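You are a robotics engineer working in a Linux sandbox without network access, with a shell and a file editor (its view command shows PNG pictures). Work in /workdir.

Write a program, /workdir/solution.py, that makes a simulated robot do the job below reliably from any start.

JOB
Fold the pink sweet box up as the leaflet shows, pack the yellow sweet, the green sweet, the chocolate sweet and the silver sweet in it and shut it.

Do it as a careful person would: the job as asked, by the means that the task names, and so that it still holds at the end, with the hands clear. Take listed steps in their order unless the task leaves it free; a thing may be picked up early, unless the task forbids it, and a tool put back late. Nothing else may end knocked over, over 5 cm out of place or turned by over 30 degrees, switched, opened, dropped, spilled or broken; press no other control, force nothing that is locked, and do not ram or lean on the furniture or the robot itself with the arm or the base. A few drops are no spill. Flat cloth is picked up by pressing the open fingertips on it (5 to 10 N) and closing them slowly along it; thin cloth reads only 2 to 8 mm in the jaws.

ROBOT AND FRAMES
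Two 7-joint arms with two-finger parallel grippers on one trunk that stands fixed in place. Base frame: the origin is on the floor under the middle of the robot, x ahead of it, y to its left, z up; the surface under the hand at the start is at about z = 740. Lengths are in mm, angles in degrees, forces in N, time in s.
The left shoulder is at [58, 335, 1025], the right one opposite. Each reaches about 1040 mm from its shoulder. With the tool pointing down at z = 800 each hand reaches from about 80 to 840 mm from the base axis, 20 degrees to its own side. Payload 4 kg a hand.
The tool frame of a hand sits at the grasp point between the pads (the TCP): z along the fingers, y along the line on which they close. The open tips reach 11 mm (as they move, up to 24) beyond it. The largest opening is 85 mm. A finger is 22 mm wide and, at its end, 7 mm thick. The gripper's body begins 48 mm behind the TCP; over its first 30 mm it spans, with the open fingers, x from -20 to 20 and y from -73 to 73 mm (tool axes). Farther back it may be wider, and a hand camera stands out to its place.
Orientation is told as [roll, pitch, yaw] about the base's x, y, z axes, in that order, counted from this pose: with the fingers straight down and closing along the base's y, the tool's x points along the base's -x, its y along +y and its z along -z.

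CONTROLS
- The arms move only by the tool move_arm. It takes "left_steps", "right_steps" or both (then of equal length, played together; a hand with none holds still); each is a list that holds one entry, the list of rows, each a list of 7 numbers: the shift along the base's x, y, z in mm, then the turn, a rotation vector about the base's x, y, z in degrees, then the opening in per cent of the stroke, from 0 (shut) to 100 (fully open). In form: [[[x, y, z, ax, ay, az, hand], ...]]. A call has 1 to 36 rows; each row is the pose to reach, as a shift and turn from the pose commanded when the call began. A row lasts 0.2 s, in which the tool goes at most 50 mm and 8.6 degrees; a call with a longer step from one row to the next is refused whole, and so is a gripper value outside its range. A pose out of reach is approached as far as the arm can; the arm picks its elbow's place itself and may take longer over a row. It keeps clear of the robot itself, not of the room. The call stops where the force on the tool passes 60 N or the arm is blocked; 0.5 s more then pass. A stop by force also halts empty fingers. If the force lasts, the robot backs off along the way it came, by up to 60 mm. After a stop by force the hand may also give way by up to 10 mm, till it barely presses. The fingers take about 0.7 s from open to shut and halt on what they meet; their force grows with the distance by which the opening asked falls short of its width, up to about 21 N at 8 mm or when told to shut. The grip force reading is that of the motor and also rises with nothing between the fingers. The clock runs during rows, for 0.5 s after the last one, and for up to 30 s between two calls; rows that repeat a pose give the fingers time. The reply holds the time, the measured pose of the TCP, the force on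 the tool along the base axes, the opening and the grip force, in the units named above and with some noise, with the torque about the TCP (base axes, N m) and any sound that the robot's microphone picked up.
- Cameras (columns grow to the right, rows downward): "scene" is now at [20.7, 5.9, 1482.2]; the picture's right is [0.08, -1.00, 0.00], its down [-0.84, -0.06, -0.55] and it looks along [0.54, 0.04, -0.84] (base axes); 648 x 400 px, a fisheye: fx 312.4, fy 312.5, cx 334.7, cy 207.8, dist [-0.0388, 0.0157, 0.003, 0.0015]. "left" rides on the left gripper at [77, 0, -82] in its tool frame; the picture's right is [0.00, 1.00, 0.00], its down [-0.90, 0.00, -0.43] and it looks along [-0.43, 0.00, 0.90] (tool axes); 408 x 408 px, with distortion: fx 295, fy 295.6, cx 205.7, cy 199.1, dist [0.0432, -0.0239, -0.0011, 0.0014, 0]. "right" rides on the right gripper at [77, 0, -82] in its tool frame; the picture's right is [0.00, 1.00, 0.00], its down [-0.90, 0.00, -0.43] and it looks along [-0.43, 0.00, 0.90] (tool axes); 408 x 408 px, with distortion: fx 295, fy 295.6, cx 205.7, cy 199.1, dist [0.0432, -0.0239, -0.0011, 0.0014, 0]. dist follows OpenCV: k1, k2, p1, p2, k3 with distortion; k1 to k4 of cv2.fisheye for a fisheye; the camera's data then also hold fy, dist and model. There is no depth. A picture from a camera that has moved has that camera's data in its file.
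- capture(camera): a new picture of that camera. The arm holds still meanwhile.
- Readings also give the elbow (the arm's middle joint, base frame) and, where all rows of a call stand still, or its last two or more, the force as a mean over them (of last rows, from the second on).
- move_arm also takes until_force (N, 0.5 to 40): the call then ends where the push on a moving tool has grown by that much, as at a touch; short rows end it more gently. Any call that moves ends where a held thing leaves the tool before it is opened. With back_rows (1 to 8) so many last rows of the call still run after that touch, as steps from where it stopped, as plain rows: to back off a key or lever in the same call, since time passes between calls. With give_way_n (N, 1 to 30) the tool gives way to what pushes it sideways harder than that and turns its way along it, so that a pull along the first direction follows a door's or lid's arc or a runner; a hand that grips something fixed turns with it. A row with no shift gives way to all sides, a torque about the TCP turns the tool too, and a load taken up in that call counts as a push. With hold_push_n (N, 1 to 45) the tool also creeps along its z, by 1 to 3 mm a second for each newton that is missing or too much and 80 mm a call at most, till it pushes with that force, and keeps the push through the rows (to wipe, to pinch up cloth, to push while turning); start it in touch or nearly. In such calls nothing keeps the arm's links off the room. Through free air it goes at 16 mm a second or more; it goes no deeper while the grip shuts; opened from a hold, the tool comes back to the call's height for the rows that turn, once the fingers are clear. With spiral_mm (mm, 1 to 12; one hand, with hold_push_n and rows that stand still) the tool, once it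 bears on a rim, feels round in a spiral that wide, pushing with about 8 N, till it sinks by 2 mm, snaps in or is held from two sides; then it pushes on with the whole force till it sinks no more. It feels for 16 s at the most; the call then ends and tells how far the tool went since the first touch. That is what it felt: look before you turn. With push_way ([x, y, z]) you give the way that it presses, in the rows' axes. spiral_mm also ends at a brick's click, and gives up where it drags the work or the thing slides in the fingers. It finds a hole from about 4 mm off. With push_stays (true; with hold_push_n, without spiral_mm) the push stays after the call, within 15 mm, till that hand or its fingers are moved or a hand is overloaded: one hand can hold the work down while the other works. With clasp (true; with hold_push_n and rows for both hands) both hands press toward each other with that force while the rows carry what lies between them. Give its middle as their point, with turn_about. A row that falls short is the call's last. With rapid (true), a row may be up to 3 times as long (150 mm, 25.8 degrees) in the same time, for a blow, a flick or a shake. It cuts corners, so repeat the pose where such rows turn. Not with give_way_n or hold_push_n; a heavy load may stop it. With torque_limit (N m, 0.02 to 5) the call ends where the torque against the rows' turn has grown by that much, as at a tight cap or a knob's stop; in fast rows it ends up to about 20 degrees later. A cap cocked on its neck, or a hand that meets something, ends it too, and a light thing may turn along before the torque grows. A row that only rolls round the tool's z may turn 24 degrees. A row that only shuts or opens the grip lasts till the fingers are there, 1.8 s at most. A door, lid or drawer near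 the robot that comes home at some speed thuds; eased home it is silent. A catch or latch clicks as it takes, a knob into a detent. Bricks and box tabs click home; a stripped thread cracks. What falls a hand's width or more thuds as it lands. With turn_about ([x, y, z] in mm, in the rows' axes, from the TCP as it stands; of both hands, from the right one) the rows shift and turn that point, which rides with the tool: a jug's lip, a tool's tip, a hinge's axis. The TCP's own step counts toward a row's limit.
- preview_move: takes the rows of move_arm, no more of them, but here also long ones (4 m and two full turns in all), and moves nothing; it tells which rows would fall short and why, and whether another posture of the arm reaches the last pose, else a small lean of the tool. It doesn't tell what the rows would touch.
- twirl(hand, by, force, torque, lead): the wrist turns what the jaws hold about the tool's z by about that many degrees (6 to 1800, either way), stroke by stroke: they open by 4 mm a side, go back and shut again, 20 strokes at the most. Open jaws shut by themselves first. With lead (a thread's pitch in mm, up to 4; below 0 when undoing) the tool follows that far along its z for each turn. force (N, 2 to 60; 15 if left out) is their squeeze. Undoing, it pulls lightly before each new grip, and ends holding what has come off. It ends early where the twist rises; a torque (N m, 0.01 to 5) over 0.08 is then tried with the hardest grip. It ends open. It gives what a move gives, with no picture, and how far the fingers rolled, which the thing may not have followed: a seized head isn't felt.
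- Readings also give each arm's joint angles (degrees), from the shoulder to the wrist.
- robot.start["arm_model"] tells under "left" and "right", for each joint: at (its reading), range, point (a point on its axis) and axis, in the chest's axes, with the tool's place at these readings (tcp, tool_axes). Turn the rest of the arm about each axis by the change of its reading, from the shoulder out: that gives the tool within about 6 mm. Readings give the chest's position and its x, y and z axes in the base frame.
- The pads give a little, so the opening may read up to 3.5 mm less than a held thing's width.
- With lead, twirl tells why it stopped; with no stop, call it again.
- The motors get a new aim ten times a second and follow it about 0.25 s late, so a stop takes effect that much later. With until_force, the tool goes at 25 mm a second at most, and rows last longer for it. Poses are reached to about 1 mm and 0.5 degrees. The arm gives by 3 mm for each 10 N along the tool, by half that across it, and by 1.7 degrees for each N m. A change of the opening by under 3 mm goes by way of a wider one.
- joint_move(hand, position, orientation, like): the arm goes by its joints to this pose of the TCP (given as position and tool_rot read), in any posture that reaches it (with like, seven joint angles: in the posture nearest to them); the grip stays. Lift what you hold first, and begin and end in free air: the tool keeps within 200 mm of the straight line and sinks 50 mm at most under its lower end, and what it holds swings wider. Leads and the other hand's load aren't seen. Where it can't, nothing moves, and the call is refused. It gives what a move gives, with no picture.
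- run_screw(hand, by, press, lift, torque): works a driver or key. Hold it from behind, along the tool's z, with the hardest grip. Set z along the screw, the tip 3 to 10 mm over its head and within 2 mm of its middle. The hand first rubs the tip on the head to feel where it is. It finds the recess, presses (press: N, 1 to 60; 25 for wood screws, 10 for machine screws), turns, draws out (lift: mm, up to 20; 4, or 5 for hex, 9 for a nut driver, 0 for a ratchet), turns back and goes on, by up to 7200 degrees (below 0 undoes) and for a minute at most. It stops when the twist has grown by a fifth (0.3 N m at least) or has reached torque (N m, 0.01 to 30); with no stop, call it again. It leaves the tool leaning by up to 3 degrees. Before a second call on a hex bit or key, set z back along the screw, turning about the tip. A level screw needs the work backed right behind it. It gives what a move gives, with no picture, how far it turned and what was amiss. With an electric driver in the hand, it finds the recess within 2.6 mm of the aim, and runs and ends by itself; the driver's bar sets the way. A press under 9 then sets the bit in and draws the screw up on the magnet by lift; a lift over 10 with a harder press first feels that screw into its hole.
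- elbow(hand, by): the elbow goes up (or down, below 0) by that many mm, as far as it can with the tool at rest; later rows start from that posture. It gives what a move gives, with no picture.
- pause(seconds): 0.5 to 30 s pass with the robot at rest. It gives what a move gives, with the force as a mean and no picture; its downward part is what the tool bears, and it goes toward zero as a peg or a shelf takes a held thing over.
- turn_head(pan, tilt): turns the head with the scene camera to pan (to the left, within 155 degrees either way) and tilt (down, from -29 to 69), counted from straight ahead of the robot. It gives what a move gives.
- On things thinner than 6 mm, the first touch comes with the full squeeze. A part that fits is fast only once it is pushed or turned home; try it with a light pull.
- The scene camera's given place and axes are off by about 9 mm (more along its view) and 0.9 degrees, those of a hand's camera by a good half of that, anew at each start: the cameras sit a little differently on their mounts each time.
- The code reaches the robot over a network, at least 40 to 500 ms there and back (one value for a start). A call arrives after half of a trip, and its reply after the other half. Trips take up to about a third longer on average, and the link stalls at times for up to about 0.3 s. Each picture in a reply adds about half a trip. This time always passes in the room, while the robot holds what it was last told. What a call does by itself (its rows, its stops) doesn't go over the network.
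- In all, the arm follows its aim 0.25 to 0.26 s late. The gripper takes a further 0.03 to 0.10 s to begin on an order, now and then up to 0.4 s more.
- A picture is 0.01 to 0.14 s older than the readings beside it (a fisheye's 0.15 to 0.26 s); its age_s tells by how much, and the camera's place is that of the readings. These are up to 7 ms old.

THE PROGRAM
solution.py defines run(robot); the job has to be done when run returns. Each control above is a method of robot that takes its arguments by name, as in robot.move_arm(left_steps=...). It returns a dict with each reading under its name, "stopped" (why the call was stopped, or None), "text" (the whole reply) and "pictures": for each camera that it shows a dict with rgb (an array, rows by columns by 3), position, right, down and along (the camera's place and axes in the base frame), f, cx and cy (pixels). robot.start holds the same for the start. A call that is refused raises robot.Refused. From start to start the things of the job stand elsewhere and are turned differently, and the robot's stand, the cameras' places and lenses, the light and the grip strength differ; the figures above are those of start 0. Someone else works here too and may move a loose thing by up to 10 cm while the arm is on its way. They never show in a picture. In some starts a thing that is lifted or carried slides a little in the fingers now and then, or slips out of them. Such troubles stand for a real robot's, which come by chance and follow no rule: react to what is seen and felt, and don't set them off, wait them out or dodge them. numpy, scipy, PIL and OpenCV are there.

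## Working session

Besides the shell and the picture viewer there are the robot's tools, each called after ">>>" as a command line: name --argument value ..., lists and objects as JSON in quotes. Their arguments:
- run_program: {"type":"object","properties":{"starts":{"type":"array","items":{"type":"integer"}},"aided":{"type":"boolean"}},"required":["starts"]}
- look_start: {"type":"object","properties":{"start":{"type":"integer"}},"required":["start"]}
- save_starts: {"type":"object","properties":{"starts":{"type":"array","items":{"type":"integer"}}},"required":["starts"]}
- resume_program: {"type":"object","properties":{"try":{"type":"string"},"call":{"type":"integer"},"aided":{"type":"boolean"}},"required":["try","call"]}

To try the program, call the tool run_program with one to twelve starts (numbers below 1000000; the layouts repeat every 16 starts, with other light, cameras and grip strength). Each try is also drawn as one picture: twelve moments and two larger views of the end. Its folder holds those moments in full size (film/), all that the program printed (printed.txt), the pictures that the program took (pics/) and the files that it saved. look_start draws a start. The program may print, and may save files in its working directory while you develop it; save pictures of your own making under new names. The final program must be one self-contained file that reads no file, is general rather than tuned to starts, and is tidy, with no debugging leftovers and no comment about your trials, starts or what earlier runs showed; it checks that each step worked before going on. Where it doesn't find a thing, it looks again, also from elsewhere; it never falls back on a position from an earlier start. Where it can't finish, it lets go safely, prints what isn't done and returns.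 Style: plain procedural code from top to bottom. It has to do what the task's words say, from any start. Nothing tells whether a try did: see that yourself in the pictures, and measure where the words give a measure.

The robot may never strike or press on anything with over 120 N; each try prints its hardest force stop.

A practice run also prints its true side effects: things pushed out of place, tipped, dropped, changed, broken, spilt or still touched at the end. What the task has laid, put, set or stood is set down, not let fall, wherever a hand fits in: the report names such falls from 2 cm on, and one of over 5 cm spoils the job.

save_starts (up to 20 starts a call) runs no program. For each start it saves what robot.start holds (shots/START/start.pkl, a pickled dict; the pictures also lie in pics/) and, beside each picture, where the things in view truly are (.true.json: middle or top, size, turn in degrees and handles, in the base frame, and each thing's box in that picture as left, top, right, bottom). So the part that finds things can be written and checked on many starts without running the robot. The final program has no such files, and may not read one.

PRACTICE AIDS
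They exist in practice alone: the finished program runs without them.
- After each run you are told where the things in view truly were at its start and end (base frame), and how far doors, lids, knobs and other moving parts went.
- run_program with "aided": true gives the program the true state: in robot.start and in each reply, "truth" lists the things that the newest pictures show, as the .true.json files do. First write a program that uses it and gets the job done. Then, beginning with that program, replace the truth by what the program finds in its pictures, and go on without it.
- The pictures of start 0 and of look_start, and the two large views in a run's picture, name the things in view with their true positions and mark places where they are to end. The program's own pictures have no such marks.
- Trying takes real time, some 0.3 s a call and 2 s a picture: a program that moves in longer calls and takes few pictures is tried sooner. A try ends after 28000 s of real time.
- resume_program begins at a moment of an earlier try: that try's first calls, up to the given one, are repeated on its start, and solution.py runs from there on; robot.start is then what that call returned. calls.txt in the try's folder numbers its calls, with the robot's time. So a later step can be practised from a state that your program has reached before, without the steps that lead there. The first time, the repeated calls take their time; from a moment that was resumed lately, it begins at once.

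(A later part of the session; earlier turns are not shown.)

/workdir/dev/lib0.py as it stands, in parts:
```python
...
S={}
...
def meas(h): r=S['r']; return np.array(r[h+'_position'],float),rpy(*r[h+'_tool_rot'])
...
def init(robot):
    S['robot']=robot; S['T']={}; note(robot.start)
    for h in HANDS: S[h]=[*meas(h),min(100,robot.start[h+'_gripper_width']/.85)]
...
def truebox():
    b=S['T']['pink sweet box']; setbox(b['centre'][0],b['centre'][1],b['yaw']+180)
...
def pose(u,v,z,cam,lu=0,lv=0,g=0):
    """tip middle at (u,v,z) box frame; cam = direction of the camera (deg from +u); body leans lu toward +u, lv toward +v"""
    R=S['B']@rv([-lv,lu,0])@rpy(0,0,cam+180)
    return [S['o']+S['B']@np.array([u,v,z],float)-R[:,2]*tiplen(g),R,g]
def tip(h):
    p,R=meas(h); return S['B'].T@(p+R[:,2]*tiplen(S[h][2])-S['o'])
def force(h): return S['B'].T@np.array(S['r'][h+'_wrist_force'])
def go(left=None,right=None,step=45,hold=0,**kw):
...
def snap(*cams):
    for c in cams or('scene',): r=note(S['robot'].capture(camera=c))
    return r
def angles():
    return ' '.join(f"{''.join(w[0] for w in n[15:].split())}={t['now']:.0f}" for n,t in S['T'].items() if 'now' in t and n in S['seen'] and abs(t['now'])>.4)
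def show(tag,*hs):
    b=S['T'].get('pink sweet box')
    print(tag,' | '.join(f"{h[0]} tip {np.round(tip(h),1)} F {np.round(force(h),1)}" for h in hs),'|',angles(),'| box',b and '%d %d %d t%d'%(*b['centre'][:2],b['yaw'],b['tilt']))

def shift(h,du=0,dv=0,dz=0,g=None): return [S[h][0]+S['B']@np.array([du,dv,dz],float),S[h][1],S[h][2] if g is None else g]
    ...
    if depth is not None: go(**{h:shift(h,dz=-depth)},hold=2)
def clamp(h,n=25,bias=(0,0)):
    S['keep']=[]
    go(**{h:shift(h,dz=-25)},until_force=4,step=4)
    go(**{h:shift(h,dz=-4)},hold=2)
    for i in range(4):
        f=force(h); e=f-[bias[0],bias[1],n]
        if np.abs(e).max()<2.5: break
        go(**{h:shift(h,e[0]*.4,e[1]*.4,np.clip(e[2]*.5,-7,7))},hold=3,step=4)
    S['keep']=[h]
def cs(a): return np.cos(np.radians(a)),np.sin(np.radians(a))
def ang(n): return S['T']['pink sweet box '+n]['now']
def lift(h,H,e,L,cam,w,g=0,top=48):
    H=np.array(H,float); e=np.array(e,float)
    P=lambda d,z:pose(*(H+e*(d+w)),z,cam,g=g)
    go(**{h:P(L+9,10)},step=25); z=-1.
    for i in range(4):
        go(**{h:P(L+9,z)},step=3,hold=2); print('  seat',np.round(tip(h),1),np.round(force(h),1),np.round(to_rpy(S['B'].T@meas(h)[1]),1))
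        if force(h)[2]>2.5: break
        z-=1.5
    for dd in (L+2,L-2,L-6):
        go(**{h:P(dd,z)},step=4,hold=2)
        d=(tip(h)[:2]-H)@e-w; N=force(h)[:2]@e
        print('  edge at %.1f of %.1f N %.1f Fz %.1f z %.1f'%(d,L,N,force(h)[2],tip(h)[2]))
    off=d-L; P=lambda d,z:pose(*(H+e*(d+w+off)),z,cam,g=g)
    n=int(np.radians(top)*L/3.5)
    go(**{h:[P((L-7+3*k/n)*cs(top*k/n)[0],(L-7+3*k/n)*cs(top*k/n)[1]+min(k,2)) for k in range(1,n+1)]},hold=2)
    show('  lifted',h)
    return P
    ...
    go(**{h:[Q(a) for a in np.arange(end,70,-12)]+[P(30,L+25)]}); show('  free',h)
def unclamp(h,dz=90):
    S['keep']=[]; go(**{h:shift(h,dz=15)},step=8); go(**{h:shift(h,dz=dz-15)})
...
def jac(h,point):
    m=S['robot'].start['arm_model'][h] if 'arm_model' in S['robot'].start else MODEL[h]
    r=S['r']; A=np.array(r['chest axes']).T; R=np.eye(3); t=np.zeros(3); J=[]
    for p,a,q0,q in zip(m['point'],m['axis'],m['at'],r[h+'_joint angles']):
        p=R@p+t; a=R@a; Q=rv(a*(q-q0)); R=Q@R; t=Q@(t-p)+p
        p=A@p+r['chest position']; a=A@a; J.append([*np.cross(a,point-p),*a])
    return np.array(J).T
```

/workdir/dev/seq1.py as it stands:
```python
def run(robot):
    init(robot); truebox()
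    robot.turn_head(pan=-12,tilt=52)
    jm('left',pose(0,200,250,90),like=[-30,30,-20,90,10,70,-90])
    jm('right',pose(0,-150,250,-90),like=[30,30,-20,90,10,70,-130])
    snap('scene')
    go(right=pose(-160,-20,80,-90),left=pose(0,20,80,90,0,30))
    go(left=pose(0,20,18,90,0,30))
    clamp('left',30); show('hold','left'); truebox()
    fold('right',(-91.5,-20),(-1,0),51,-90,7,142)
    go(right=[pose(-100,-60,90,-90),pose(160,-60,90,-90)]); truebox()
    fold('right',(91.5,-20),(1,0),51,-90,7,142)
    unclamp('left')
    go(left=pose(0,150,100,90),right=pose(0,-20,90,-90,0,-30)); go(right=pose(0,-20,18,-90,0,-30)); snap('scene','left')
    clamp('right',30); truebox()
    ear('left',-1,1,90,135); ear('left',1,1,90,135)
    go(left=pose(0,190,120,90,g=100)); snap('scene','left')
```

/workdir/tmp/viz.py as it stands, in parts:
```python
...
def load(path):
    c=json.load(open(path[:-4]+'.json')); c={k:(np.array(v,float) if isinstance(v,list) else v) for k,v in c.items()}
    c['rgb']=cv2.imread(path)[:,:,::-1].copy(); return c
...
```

```bash
cd /workdir
python3 - <<'E'
import pickle
m=pickle.load(open('/workdir/shots/13/start.pkl','rb'))['arm_model']
s=open('/workdir/dev/lib0.py').read()
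s=s[:s.index('def lift(')]+s[s.index('def unclamp('):]
s=s[:s.index('def clamp(')]+s[s.index('def cs('):]
s+='MODEL='+repr({h:{k:m[h][k] for k in('point','axis','at')} for h in m})+'\n'
s+='''
def comp(h):
    p,R=meas(h); J=jac(h,p)[:3]; z=R[:,2]
    return J@np.diag([1.1e-6]*4+[1.8e-6]*3)@J.T+.18*np.outer(z,z)+.12*np.eye(3)
def pushing(h,q,P): return [q[0]+comp(h)@S['B']@np.array(P,float),q[1],q[2]]
def clamp(h,n=35):
    S['keep']=[]
    go(**{h:shift(h,dz=-25)},until_force=4,step=4)
    go(**{h:pushing(h,S[h],[0,0,-n])},hold=2,step=6)
    for i in range(3):
        e=force(h)-[0,0,n]
        if np.abs(e).max()<3.5: break
        go(**{h:pushing(h,S[h],e)},hold=3,step=6)
    S['keep']=[h]
def lift(h,H,e,L,cam,w,top=45,N=10,T=4):
    H=np.array(H,float); e=np.array(e,float); e3=np.r_[e,0]; up=np.array([0,0,1.])
    P=lambda d,z:pose(*(H+e*(d+w)),z,cam)
    go(**{h:P(L+8,10)},step=25)
    d=L; load=np.array([N,0.])
    go(**{h:[pushing(h,P(L+8,0),-5*up),pushing(h,P(L+1,0),-5*up-3*e3),pushing(h,P(L,0),-N*e3-5*up),pushing(h,P(L,0),-N*e3-2*up)]},step=3,hold=3)
    for i in range(4):
        f=force(h); t=tip(h); d=(t[:2]-H)@e-w
        print('  edge at %.1f of %.1f z %.1f N %.1f Fz %.1f'%(d,L,t[2],f@e3,f[2]))
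        if f@e3>N-2 and f[2]<3.5: break
        go(**{h:pushing(h,S[h],-(N-f@e3)*e3+(f[2]-1.5)*up)},hold=3)
    base=S[h][0]-pushing(h,P(d,0),-N*e3)[0]; base[2]=0
    def A(a):
        c,s=cs(a); q=pushing(h,P(d-L+L*c,L*s),-N*(c*e3+s*up)+T*min(1,a/15)*(c*up-s*e3)); q[0]=q[0]+base; return q
    zs=np.r_[1.5,3,5,7.5,np.arange(10,np.radians(top)*L,3.5)]
    go(**{h:[A(np.degrees(z/L)) for z in zs]},hold=2)
    show('  lifted',h)
    return lambda x,z:P(x+d-L,z)
def fold(h,H,e,L,cam,w,end):
    P=lift(h,H,e,L,cam,w); e3=np.r_[e,0]
    go(**{h:[P(L+8,L*.6),P(L+8,5)]},step=20)
    def Q(a,load=3.5):
        c,s=cs(a)
        if a<=90: return pushing(h,P(L*c,max(5,L*s-8)),-load*(e3+[0,0,-.8*c]))
        return pushing(h,P((L-11)*c,(L-11)*s+1),load*(c*np.array([0,0,1])-s*e3))
    go(**{h:[Q(a) for a in np.arange(18,end,6)]+[Q(end)]},hold=3); show('  folded',h)
    go(**{h:[Q(a,0) for a in np.arange(end,70,-12)]+[P(30,L+25)]}); show('  free',h)
'''
open('/workdir/dev/lib0.py','w').write(s)
E
sed -i 's/clamp(.left.,30)/clamp("left")/; s/clamp(.right.,30)/clamp("right")/; s/142)/140)/' dev/seq1.py
cat dev/lib0.py dev/seq1.py > solution.py
```

```text
(no output)
```

>>> run_program --starts '[13]' --aided true

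```text
start 13: the program ran to its end; ended at 100 s after 40 calls; force stops 0; side effects: sweet box is still touched; picture: runs/016_start13/film.png
truly, at the start (base frame, mm): pink sweet box middle [472.0, -126.0, 741.0], turned -178.0 degrees; yellow sweet middle [540.0, 282.0, 753.0], turned -133.0 degrees; pink sweet box inside top [472.0, -127.0, 743.0], turned -178.0 degrees; green sweet middle [490.0, 228.0, 753.0], turned -133.0 degrees; chocolate sweet middle [594.0, 232.0, 753.0], turned -133.0 degrees; silver sweet middle [544.0, 178.0, 752.0], turned -133.0 degrees; pink sweet box left side middle [589.0, -121.0, 741.0], turned to 0.0 degrees (shut 90.0, open 0.0); pink sweet box left front ear middle [585.0, -19.0, 741.0], turned to -0.0 degrees (shut 90.0, open 0.0); pink sweet box front wall middle [468.0, -24.0, 741.0], turned to -0.0 degrees (shut 90.0, open 0.0); sweets tray middle [542.0, 230.0, 746.0], turned -133.0 degrees; pink sweet box left back ear middle [593.0, -223.0, 741.0], turned to 0.0 degrees (shut 90.0, open 0.0); pink sweet box back wall middle [476.0, -228.0, 741.0], turned to -0.0 degrees (shut 90.0, open 0.0); pink sweet box wall top middle [467.0, 5.0, 741.0], turned to -0.0 degrees (shut 90.0, open 0.0); pink sweet box inner wall middle [466.0, 34.0, 741.0], turned to -0.0 degrees (shut 90.0, open 0.0); sweet box leaflet middle [797.0, -125.0, 873.0], turned -102.0 degrees; pink sweet box right side middle [355.0, -130.0, 741.0], turned to 0.0 degrees (shut 90.0, open 0.0)
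truly, at the end (base frame, mm): pink sweet box middle [470.0, -123.0, 741.0], turned -177.0 degrees; yellow sweet middle [540.0, 282.0, 753.0], turned -133.0 degrees; pink sweet box inside top [470.0, -125.0, 743.0], turned -177.0 degrees; green sweet middle [490.0, 228.0, 753.0], turned -133.0 degrees; chocolate sweet middle [594.0, 232.0, 753.0], turned -133.0 degrees; silver sweet middle [544.0, 178.0, 752.0], turned -133.0 degrees; pink sweet box back wall middle [475.0, -225.0, 741.0], turned to 0.2 degrees (shut 90.0, open 0.0); pink sweet box left side middle [569.0, -118.0, 766.0], turned to 71.2 degrees (shut 90.0, open 0.0); pink sweet box right side middle [370.0, -128.0, 766.0], turned to 71.5 degrees (shut 90.0, open 0.0); pink sweet box left back ear middle [575.0, -219.0, 765.0], turned to -0.8 degrees (shut 90.0, open 0.0); pink sweet box right back ear middle [375.0, -230.0, 765.0], turned to -0.7 degrees (shut 90.0, open 0.0); pink sweet box inner wall middle [461.0, 36.0, 742.0], turned to -0.0 degrees (shut 90.0, open 0.0); pink sweet box left front ear middle [539.0, -36.0, 774.0], turned to 69.2 degrees (shut 90.0, open 0.0); pink sweet box front wall middle [464.0, -21.0, 742.0], turned to 0.0 degrees (shut 90.0, open 0.0); pink sweet box wall top middle [463.0, 8.0, 742.0], turned to -0.0 degrees (shut 90.0, open 0.0); pink sweet box right front ear middle [392.0, -43.0, 774.0], turned to 68.5 degrees (shut 90.0, open 0.0)
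truly, parts that move: pink sweet box left side turns from 90 (shut) to 0 (open) degrees: 0 at the start, 0 to 137.5 on the way, 71.2 at the end; pink sweet box left front ear turns from 90 (shut) to 0 (open) degrees: -0 at the start, -5.7 to 132.3 on the way, 69.2 at the end; pink sweet box front wall turns from 90 (shut) to 0 (open) degrees: -0 at the start, -0 to -0 on the way, 0 at the end; pink sweet box left back ear turns from 90 (shut) to 0 (open) degrees: 0 at the start, -5.6 to 0.1 on the way, -0.8 at the end; pink sweet box back wall turns from 90 (shut) to 0 (open) degrees: -0 at the start, -0 to 0.2 on the way, 0.2 at the end; pink sweet box wall top turns from 90 (shut) to 0 (open) degrees: -0 at the start, -0 to -0 on the way, -0 at the end; pink sweet box inner wall turns from 90 (shut) to 0 (open) degrees: -0 at the start, -0 to -0 on the way, -0 at the end; pink sweet box right side turns from 90 (shut) to 0 (open) degrees: 0 at the start, 0 to 140.7 on the way, 71.5 at the end
jm left [14.8, 27.7, -28.1, 79.6, 13.1, 76.2, -135.2] None
jm right [0.2, 17.7, -9.5, 91.6, 3.2, 71.1, -98.3] None
hold l tip [ 0.4 19.8  7.8] F [-0.1  0.9 33.8] |  | box 472 -126 -178 t0
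  edge at 48.7 of 51.0 z -0.1 N 9.0 Fz 3.1
  lifted r tip [-134.2  -18.5   33.3] F [-7.5 -1.3  1.5] | rs=41 | box 473 -126 -178 t0
  folded r tip [-63.7 -18.7  27.1] F [-4.8 -0.8  5.3] | rs=141 rfe=-12 rbe=-12 | box 474 -126 -177 t0
  free r tip [-123.8  -20.4   75.8] F [-0.2  0.  -0.1] | rs=74 rfe=-1 rbe=-1 | box 474 -126 -177 t0
  edge at 49.8 of 51.0 z -0.2 N 4.2 Fz 5.9
  edge at 49.3 of 51.0 z -0.3 N 6.5 Fz 1.7
  edge at 48.9 of 51.0 z -0.3 N 9.7 Fz 2.1
  lifted r tip [134.6 -18.8  33.1] F [ 9.4 -0.8  2.6] | ls=41 rs=74 rfe=-1 rbe=-1 | box 474 -126 -177 t0
  folded r tip [ 68.7 -18.5  27.5] F [4.5 1.3 5. ] | ls=137 lfe=-6 lbe=-6 rs=74 rfe=-1 rbe=-1 | box 474 -126 -177 t0
  free r tip [128.7 -19.4  75.6] F [-0.7  0.3 -1.2] | ls=73 lfe=-1 lbe=-1 rs=74 rfe=-1 rbe=-1 | box 474 -126 -177 t0
  ear l tip [-55.8  55.3  23.3] F [ 0.5  1.2 -0.9] | ls=73 lfe=-1 lbe=-1 rs=76 rfe=132 rbe=-1 | box 470 -123 -177 t0
  free l tip [-71.5 105.8  85.9] F [-0.5 -0.8 -0.4] | ls=73 lfe=-1 lbe=-1 rs=72 rfe=68 rbe=-1 | box 470 -123 -177 t0
  ear l tip [55.9 54.6 23.3] F [-0.3  0.8  0.5] | ls=74 lfe=132 lbe=-1 rs=72 rfe=68 rbe=-1 | box 470 -123 -177 t0
  free l tip [ 71.5 106.6  88.6] F [ 0.3  0.3 -0.4] | ls=71 lfe=69 lbe=-1 rs=72 rfe=68 rbe=-1 | box 470 -123 -177 t0
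```

```bash
cd /workdir; cat > dev/e1.py <<'E'
def run(robot):
    init(robot); snap('scene'); truebox(); S['keep']=['right']; h='left'
    go(left=pose(0,200,60,90))
    P=lift(h,(0,76.5),(0,1),106,90,11,top=35,N=8,T=3)
    go(left=[P(114,60),P(114,5)],step=20); show('rel',h)
    Q=lambda a:pushing(h,P(106*cs(a)[0],max(5,106*cs(a)[1]-10)),[0,-3,2*cs(a)[0]])
    for top in (40,60,75,90):
        go(left=[Q(a) for a in np.arange(top-28 if top==40 else top-12,top+1,4)],hold=1); show('up%d'%top,h)
    for a in range(105,240,15):
        c,s=cs(a); go(left=P(44*c-(a-90)/90*3,53+44*s+(a-90)/90*3),step=5,hold=1); show('over%d'%a,h)
        if a in(135,180,225): snap('left','scene')
    go(left=[P(-40,60),P(0,120)],step=15); show('rel',h); snap('left','scene')
E
cat dev/lib0.py dev/e1.py > solution.py
```

```text
(no output)
```

>>> resume_program --try "016_start13" --call 40 --aided true

```text
start 13: the program ran to its end; ended at 141 s after 29 calls; force stops 0; side effects: sweet box is still touched; picture: runs/017_start13/film.png
truly, at the start (base frame, mm): pink sweet box middle [472.0, -126.0, 741.0], turned -178.0 degrees; yellow sweet middle [540.0, 282.0, 753.0], turned -133.0 degrees; pink sweet box inside top [472.0, -127.0, 743.0], turned -178.0 degrees; green sweet middle [490.0, 228.0, 753.0], turned -133.0 degrees; chocolate sweet middle [594.0, 232.0, 753.0], turned -133.0 degrees; silver sweet middle [544.0, 178.0, 752.0], turned -133.0 degrees; pink sweet box left side middle [589.0, -121.0, 741.0], turned to 0.0 degrees (shut 90.0, open 0.0); pink sweet box left front ear middle [585.0, -19.0, 741.0], turned to -0.0 degrees (shut 90.0, open 0.0); pink sweet box front wall middle [468.0, -24.0, 741.0], turned to -0.0 degrees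 (shut 90.0, open 0.0); sweets tray middle [542.0, 230.0, 746.0], turned -133.0 degrees; pink sweet box left back ear middle [593.0, -223.0, 741.0], turned to 0.0 degrees (shut 90.0, open 0.0); pink sweet box back wall middle [476.0, -228.0, 741.0], turned to -0.0 degrees (shut 90.0, open 0.0); pink sweet box wall top middle [467.0, 5.0, 741.0], turned to -0.0 degrees (shut 90.0, open 0.0); pink sweet box inner wall middle [466.0, 34.0, 741.0], turned to -0.0 degrees (shut 90.0, open 0.0); sweet box leaflet middle [797.0, -125.0, 873.0], turned -102.0 degrees; pink sweet box right side middle [355.0, -130.0, 741.0], turned to 0.0 degrees (shut 90.0, open 0.0)
truly, at the end (base frame, mm): pink sweet box middle [470.0, -124.0, 741.0], turned -177.0 degrees; yellow sweet middle [540.0, 282.0, 753.0], turned -133.0 degrees; pink sweet box inside top [470.0, -125.0, 743.0], turned -177.0 degrees; green sweet middle [490.0, 228.0, 753.0], turned -133.0 degrees; chocolate sweet middle [594.0, 232.0, 753.0], turned -133.0 degrees; silver sweet middle [544.0, 178.0, 752.0], turned -133.0 degrees; pink sweet box back wall middle [475.0, -226.0, 741.0], turned to 0.2 degrees (shut 90.0, open 0.0); pink sweet box left side middle [570.0, -118.0, 766.0], turned to 71.0 degrees (shut 90.0, open 0.0); pink sweet box right side middle [371.0, -129.0, 766.0], turned to 71.6 degrees (shut 90.0, open 0.0); pink sweet box right back ear middle [376.0, -231.0, 765.0], turned to -0.7 degrees (shut 90.0, open 0.0); pink sweet box left front ear middle [540.0, -36.0, 774.0], turned to 68.1 degrees (shut 90.0, open 0.0); pink sweet box right front ear middle [392.0, -43.0, 774.0], turned to 67.9 degrees (shut 90.0, open 0.0); pink sweet box front wall middle [465.0, -22.0, 743.0], turned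 to 4.3 degrees (shut 90.0, open 0.0); pink sweet box wall top middle [463.0, 7.0, 746.0], turned to -1.0 degrees (shut 90.0, open 0.0); pink sweet box inner wall middle [462.0, 36.0, 747.0], turned to -0.6 degrees (shut 90.0, open 0.0); pink sweet box lid middle [481.0, -323.0, 742.0], turned to -0.2 degrees (shut 90.0, open 0.0)
truly, parts that move: pink sweet box left side turns from 90 (shut) to 0 (open) degrees: 0 at the start, 0 to 137.8 on the way, 71 at the end; pink sweet box left front ear turns from 90 (shut) to 0 (open) degrees: -0 at the start, -6.3 to 131.4 on the way, 68.1 at the end; pink sweet box front wall turns from 90 (shut) to 0 (open) degrees: -0 at the start, -0 to 22.8 on the way, 4.3 at the end; pink sweet box left back ear turns from 90 (shut) to 0 (open) degrees: 0 at the start, -6.3 to 0.1 on the way, -0.8 at the end; pink sweet box back wall turns from 90 (shut) to 0 (open) degrees: -0 at the start, -0 to 0.2 on the way, 0.2 at the end; pink sweet box wall top turns from 90 (shut) to 0 (open) degrees: -0 at the start, -1 to 12.5 on the way, -1 at the end; pink sweet box inner wall turns from 90 (shut) to 0 (open) degrees: -0 at the start, -0.6 to 11.3 on the way, -0.6 at the end; pink sweet box right side turns from 90 (shut) to 0 (open) degrees: 0 at the start, 0 to 140.7 on the way, 71.6 at the end
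  edge at 106.4 of 106.0 z -0.2 N 3.9 Fz 2.1
  edge at 106.4 of 106.0 z -0.1 N 7.2 Fz 1.3
  lifted l tip [  1.  174.1  59.4] F [-0.5  5.1  1.3] | ls=71 rs=72 lbe=-1 rbe=-1 iw=11 lfe=68 fw=23 wt=12 rfe=68 | box 470 -124 -177 t0
rel l tip [  1.8 207.2   4. ] F [ 0.4 -0.2 -0.7] | ls=71 rs=72 lbe=-1 rbe=-1 iw=-1 lfe=68 fw=4 wt=-1 rfe=68 | box 470 -124 -177 t0
up40 l tip [  2.4 170.6  58.4] F [ 0.7 -0.1 -0.6] | ls=71 rs=72 lbe=-1 rbe=-1 iw=-1 lfe=68 fw=4 wt=-1 rfe=68 | box 470 -124 -177 t0
up60 l tip [  1.5 142.2  83.3] F [ 0.1  0.4 -0.4] | ls=71 rs=72 lbe=-1 rbe=-1 iw=-1 lfe=68 fw=4 wt=-1 rfe=68 | box 470 -124 -177 t0
up75 l tip [  1.6 116.   91.2] F [-0.7  0.5  0.6] | ls=71 rs=72 lbe=-1 rbe=-1 iw=-1 lfe=68 fw=4 wt=-1 rfe=68 | box 470 -124 -177 t0
up90 l tip [ 1.  89.6 95.2] F [-0.2 -0.6 -0.2] | ls=71 rs=72 lbe=-1 rbe=-1 iw=-1 lfe=68 fw=4 wt=-1 rfe=68 | box 470 -124 -177 t0
over105 l tip [ 2.8 79.3 95.1] F [-0.3 -0.4  0.7] | ls=71 rs=72 lbe=-1 rbe=-1 iw=-1 lfe=68 fw=4 wt=-1 rfe=68 | box 470 -124 -177 t0
over120 l tip [ 2.3 68.  91.7] F [-0.8  0.1  0. ] | ls=71 rs=72 lbe=-1 rbe=-1 iw=-1 lfe=68 fw=4 wt=-1 rfe=68 | box 470 -124 -177 t0
over135 l tip [ 1.8 57.6 85.1] F [-0.4 -1.3  0.1] | ls=71 rs=72 lbe=-1 rbe=-1 iw=-1 lfe=68 fw=4 wt=-1 rfe=68 | box 470 -124 -177 t0
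over150 l tip [ 1.9 50.6 76.6] F [-0.1 -0.1  0.8] | ls=71 rs=72 lbe=-1 rbe=-1 iw=-1 lfe=68 fw=4 wt=-1 rfe=68 | box 470 -124 -177 t0
over165 l tip [ 1.  45.9 66.8] F [-0.6 -0.2 -0.3] | ls=71 rs=72 lbe=-1 rbe=-1 iw=-1 lfe=68 fw=4 wt=-1 rfe=68 | box 470 -124 -177 t0
over180 l tip [ 1.7 44.1 56.2] F [-0.5  0.  -0.3] | ls=71 rs=72 lbe=-1 rbe=-1 iw=-1 lfe=68 fw=4 wt=-1 rfe=68 | box 470 -124 -177 t0
over195 l tip [ 1.1 47.  44.2] F [ 0.4 -0.2  0. ] | ls=71 rs=72 lbe=-1 rbe=-1 iw=-1 lfe=68 fw=4 wt=-1 rfe=68 | box 470 -124 -177 t0
over210 l tip [ 0.7 49.3 34.6] F [0.  0.5 1.2] | ls=71 rs=72 lbe=-1 rbe=-1 iw=-1 lfe=68 fw=4 wt=-1 rfe=68 | box 470 -124 -177 t0
over225 l tip [ 2.  56.3 25. ] F [-0.1  0.  -0.5] | ls=71 rs=72 lbe=-1 rbe=-1 iw=-1 lfe=68 fw=4 wt=-1 rfe=68 | box 470 -124 -177 t0
rel l tip [  1.3  91.5 119.7] F [-0.9 -0.5  0.2] | ls=71 rs=72 lbe=-1 rbe=-1 iw=-1 lfe=68 fw=4 wt=-1 rfe=68 | box 470 -124 -177 t0
```

```bash
cd /workdir; python3 - <<'E'
s=open('dev/e1.py').read()
s=s.replace("top=35","top=60").replace("[P(114,60),P(114,5)]","[P(80,95),P(114,60),P(114,12)]").replace("np.arange(top-28 if","np.arange(top-24 if")
open('dev/e1.py','w').write(s)
s=open('dev/lib0.py').read()
s=s.replace("abs(t['now'])>.4","abs(t['now'])>1.5")
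open('dev/lib0.py','w').write(s)
E
cat dev/lib0.py dev/e1.py > solution.py
```

```text
(no output)
```

>>> resume_program --try "016_start13" --call 40 --aided true

```text
start 13: the program ran to its end; ended at 144 s after 29 calls; force stops 0; side effects: sweet box is still touched; picture: runs/018_start13/film.png
truly, at the start (base frame, mm): pink sweet box middle [472.0, -126.0, 741.0], turned -178.0 degrees; yellow sweet middle [540.0, 282.0, 753.0], turned -133.0 degrees; pink sweet box inside top [472.0, -127.0, 743.0], turned -178.0 degrees; green sweet middle [490.0, 228.0, 753.0], turned -133.0 degrees; chocolate sweet middle [594.0, 232.0, 753.0], turned -133.0 degrees; silver sweet middle [544.0, 178.0, 752.0], turned -133.0 degrees; pink sweet box left side middle [589.0, -121.0, 741.0], turned to 0.0 degrees (shut 90.0, open 0.0); pink sweet box left front ear middle [585.0, -19.0, 741.0], turned to -0.0 degrees (shut 90.0, open 0.0); pink sweet box front wall middle [468.0, -24.0, 741.0], turned to -0.0 degrees (shut 90.0, open 0.0); sweets tray middle [542.0, 230.0, 746.0], turned -133.0 degrees; pink sweet box left back ear middle [593.0, -223.0, 741.0], turned to 0.0 degrees (shut 90.0, open 0.0); pink sweet box back wall middle [476.0, -228.0, 741.0], turned to -0.0 degrees (shut 90.0, open 0.0); pink sweet box wall top middle [467.0, 5.0, 741.0], turned to -0.0 degrees (shut 90.0, open 0.0); pink sweet box inner wall middle [466.0, 34.0, 741.0], turned to -0.0 degrees (shut 90.0, open 0.0); sweet box leaflet middle [797.0, -125.0, 873.0], turned -102.0 degrees; pink sweet box right side middle [355.0, -130.0, 741.0], turned to 0.0 degrees (shut 90.0, open 0.0)
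truly, at the end (base frame, mm): pink sweet box middle [470.0, -124.0, 741.0], turned -177.0 degrees; yellow sweet middle [540.0, 282.0, 753.0], turned -133.0 degrees; pink sweet box inside top [470.0, -125.0, 743.0], turned -177.0 degrees; green sweet middle [490.0, 228.0, 753.0], turned -133.0 degrees; chocolate sweet middle [594.0, 232.0, 753.0], turned -133.0 degrees; silver sweet middle [544.0, 178.0, 752.0], turned -133.0 degrees; pink sweet box inner wall middle [465.0, -23.0, 818.0], turned to 6.3 degrees (shut 90.0, open 0.0); pink sweet box back wall middle [476.0, -226.0, 741.0], turned to 0.2 degrees (shut 90.0, open 0.0); pink sweet box wall top middle [465.0, -22.0, 789.0], turned to 27.4 degrees (shut 90.0, open 0.0); pink sweet box left side middle [571.0, -118.0, 765.0], turned to 68.4 degrees (shut 90.0, open 0.0); pink sweet box right side middle [370.0, -129.0, 765.0], turned to 69.0 degrees (shut 90.0, open 0.0); pink sweet box front wall middle [465.0, -34.0, 764.0], turned to 59.9 degrees (shut 90.0, open 0.0); pink sweet box left front ear middle [540.0, -46.0, 776.0], turned to 87.6 degrees (shut 90.0, open 0.0); pink sweet box right front ear middle [393.0, -53.0, 776.0], turned to 87.6 degrees (shut 90.0, open 0.0); pink sweet box lid middle [481.0, -323.0, 742.0], turned to -0.2 degrees (shut 90.0, open 0.0); pink sweet box right lid wing middle [374.0, -331.0, 742.0], turned to 0.0 degrees (shut 90.0, open 0.0)
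truly, parts that move: pink sweet box left side turns from 90 (shut) to 0 (open) degrees: 0 at the start, 0 to 71.9 on the way, 68.4 at the end; pink sweet box left front ear turns from 90 (shut) to 0 (open) degrees: -0 at the start, -0 to 150.4 on the way, 87.6 at the end; pink sweet box front wall turns from 90 (shut) to 0 (open) degrees: -0 at the start, -0 to 104.4 on the way, 59.9 at the end; pink sweet box left back ear turns from 90 (shut) to 0 (open) degrees: 0 at the start, -0.9 to 0 on the way, -0.8 at the end; pink sweet box back wall turns from 90 (shut) to 0 (open) degrees: -0 at the start, -0 to 0.2 on the way, 0.2 at the end; pink sweet box wall top turns from 90 (shut) to 0 (open) degrees: -0 at the start, -0 to 51 on the way, 27.4 at the end; pink sweet box inner wall turns from 90 (shut) to 0 (open) degrees: -0 at the start, -0 to 19.1 on the way, 6.3 at the end; pink sweet box right side turns from 90 (shut) to 0 (open) degrees: 0 at the start, 0 to 71.9 on the way, 69 at the end
  edge at 106.6 of 106.0 z -0.1 N 3.2 Fz 1.4
  edge at 106.6 of 106.0 z 0.0 N 8.6 Fz 2.9
  lifted l tip [  0.6 140.6  89.1] F [1.2 3.4 2.1] | ls=70 rs=70 iw=12 lfe=70 fw=48 wt=13 rfe=70 | box 470 -124 -177 t0
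rel l tip [  2.7 207.9  11.6] F [-0.6 -0.3  0.4] | ls=69 rs=70 lfe=68 fw=18 rfe=68 | box 470 -124 -177 t0
up40 l tip [  2.8 172.2  60.1] F [0.6 3.3 0.9] | ls=69 rs=70 iw=3 lfe=68 fw=34 wt=4 rfe=68 | box 470 -124 -177 t0
up60 l tip [  1.6 143.3  83.1] F [0.2 2.5 0. ] | ls=68 rs=68 iw=7 lfe=71 fw=51 wt=8 rfe=71 | box 470 -124 -177 t0
up75 l tip [  1.  117.1  91. ] F [-0.1  1.5 -0.2] | ls=65 rs=66 iw=7 lfe=79 fw=67 wt=8 rfe=79 | box 470 -124 -177 t0
up90 l tip [ 1.  89.4 95.3] F [-0.5  1.7  0.5] | ls=65 rs=66 iw=6 lfe=87 fw=84 wt=7 rfe=87 | box 470 -124 -177 t0
over105 l tip [ 2.5 79.9 95.3] F [0.  2.1 0.1] | ls=65 rs=66 iw=6 lfe=91 fw=90 wt=7 rfe=91 | box 470 -124 -177 t0
over120 l tip [ 1.9 69.  92.2] F [0.9 1.9 1.7] | ls=65 rs=66 iw=7 lfe=103 fw=96 wt=8 rfe=103 | box 470 -124 -177 t0
over135 l tip [ 2.3 58.7 87.3] F [0.5 2.7 4.2] | ls=65 rs=65 iw=11 lfe=111 fw=99 wt=14 rfe=112 | box 470 -124 -177 t0
over150 l tip [ 2.3 49.9 79.5] F [-0.7  0.4  5. ] | ls=63 rs=63 iw=13 lfe=118 fw=101 wt=24 rfe=118 | box 470 -124 -177 t0
over165 l tip [ 2.7 44.1 71.9] F [0.1 0.4 7.1] | ls=63 rs=63 iw=14 lfe=128 fw=103 wt=34 rfe=128 | box 470 -124 -177 t0
over180 l tip [ 2.7 39.8 63.9] F [-0.8 -1.9 10.3] | ls=67 rs=67 iw=14 lfe=140 fw=104 wt=45 rfe=140 | box 470 -124 -177 t0
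over195 l tip [ 2.6 38.9 60.2] F [-1.3 -1.5 20.9] | ls=70 rs=70 iw=15 lfe=145 fw=104 wt=50 rfe=145 | box 470 -124 -177 t0
over210 l tip [ 2.7 38.3 58.6] F [-3.2 -2.  32.8] | ls=71 rs=71 iw=16 lfe=148 fw=104 wt=51 rfe=148 | box 470 -124 -177 t0
over225 l tip [ 2.8 38.7 57.4] F [-6.7 -6.1 43.8] | ls=72 rs=72 iw=18 lfe=150 fw=104 wt=51 rfe=150 | box 470 -124 -177 t0
rel l tip [  0.8  92.1 119.7] F [ 0.1 -0.  -0.8] | ls=68 rs=69 iw=6 lfe=88 fw=60 wt=27 rfe=88 | box 470 -124 -177 t0
```

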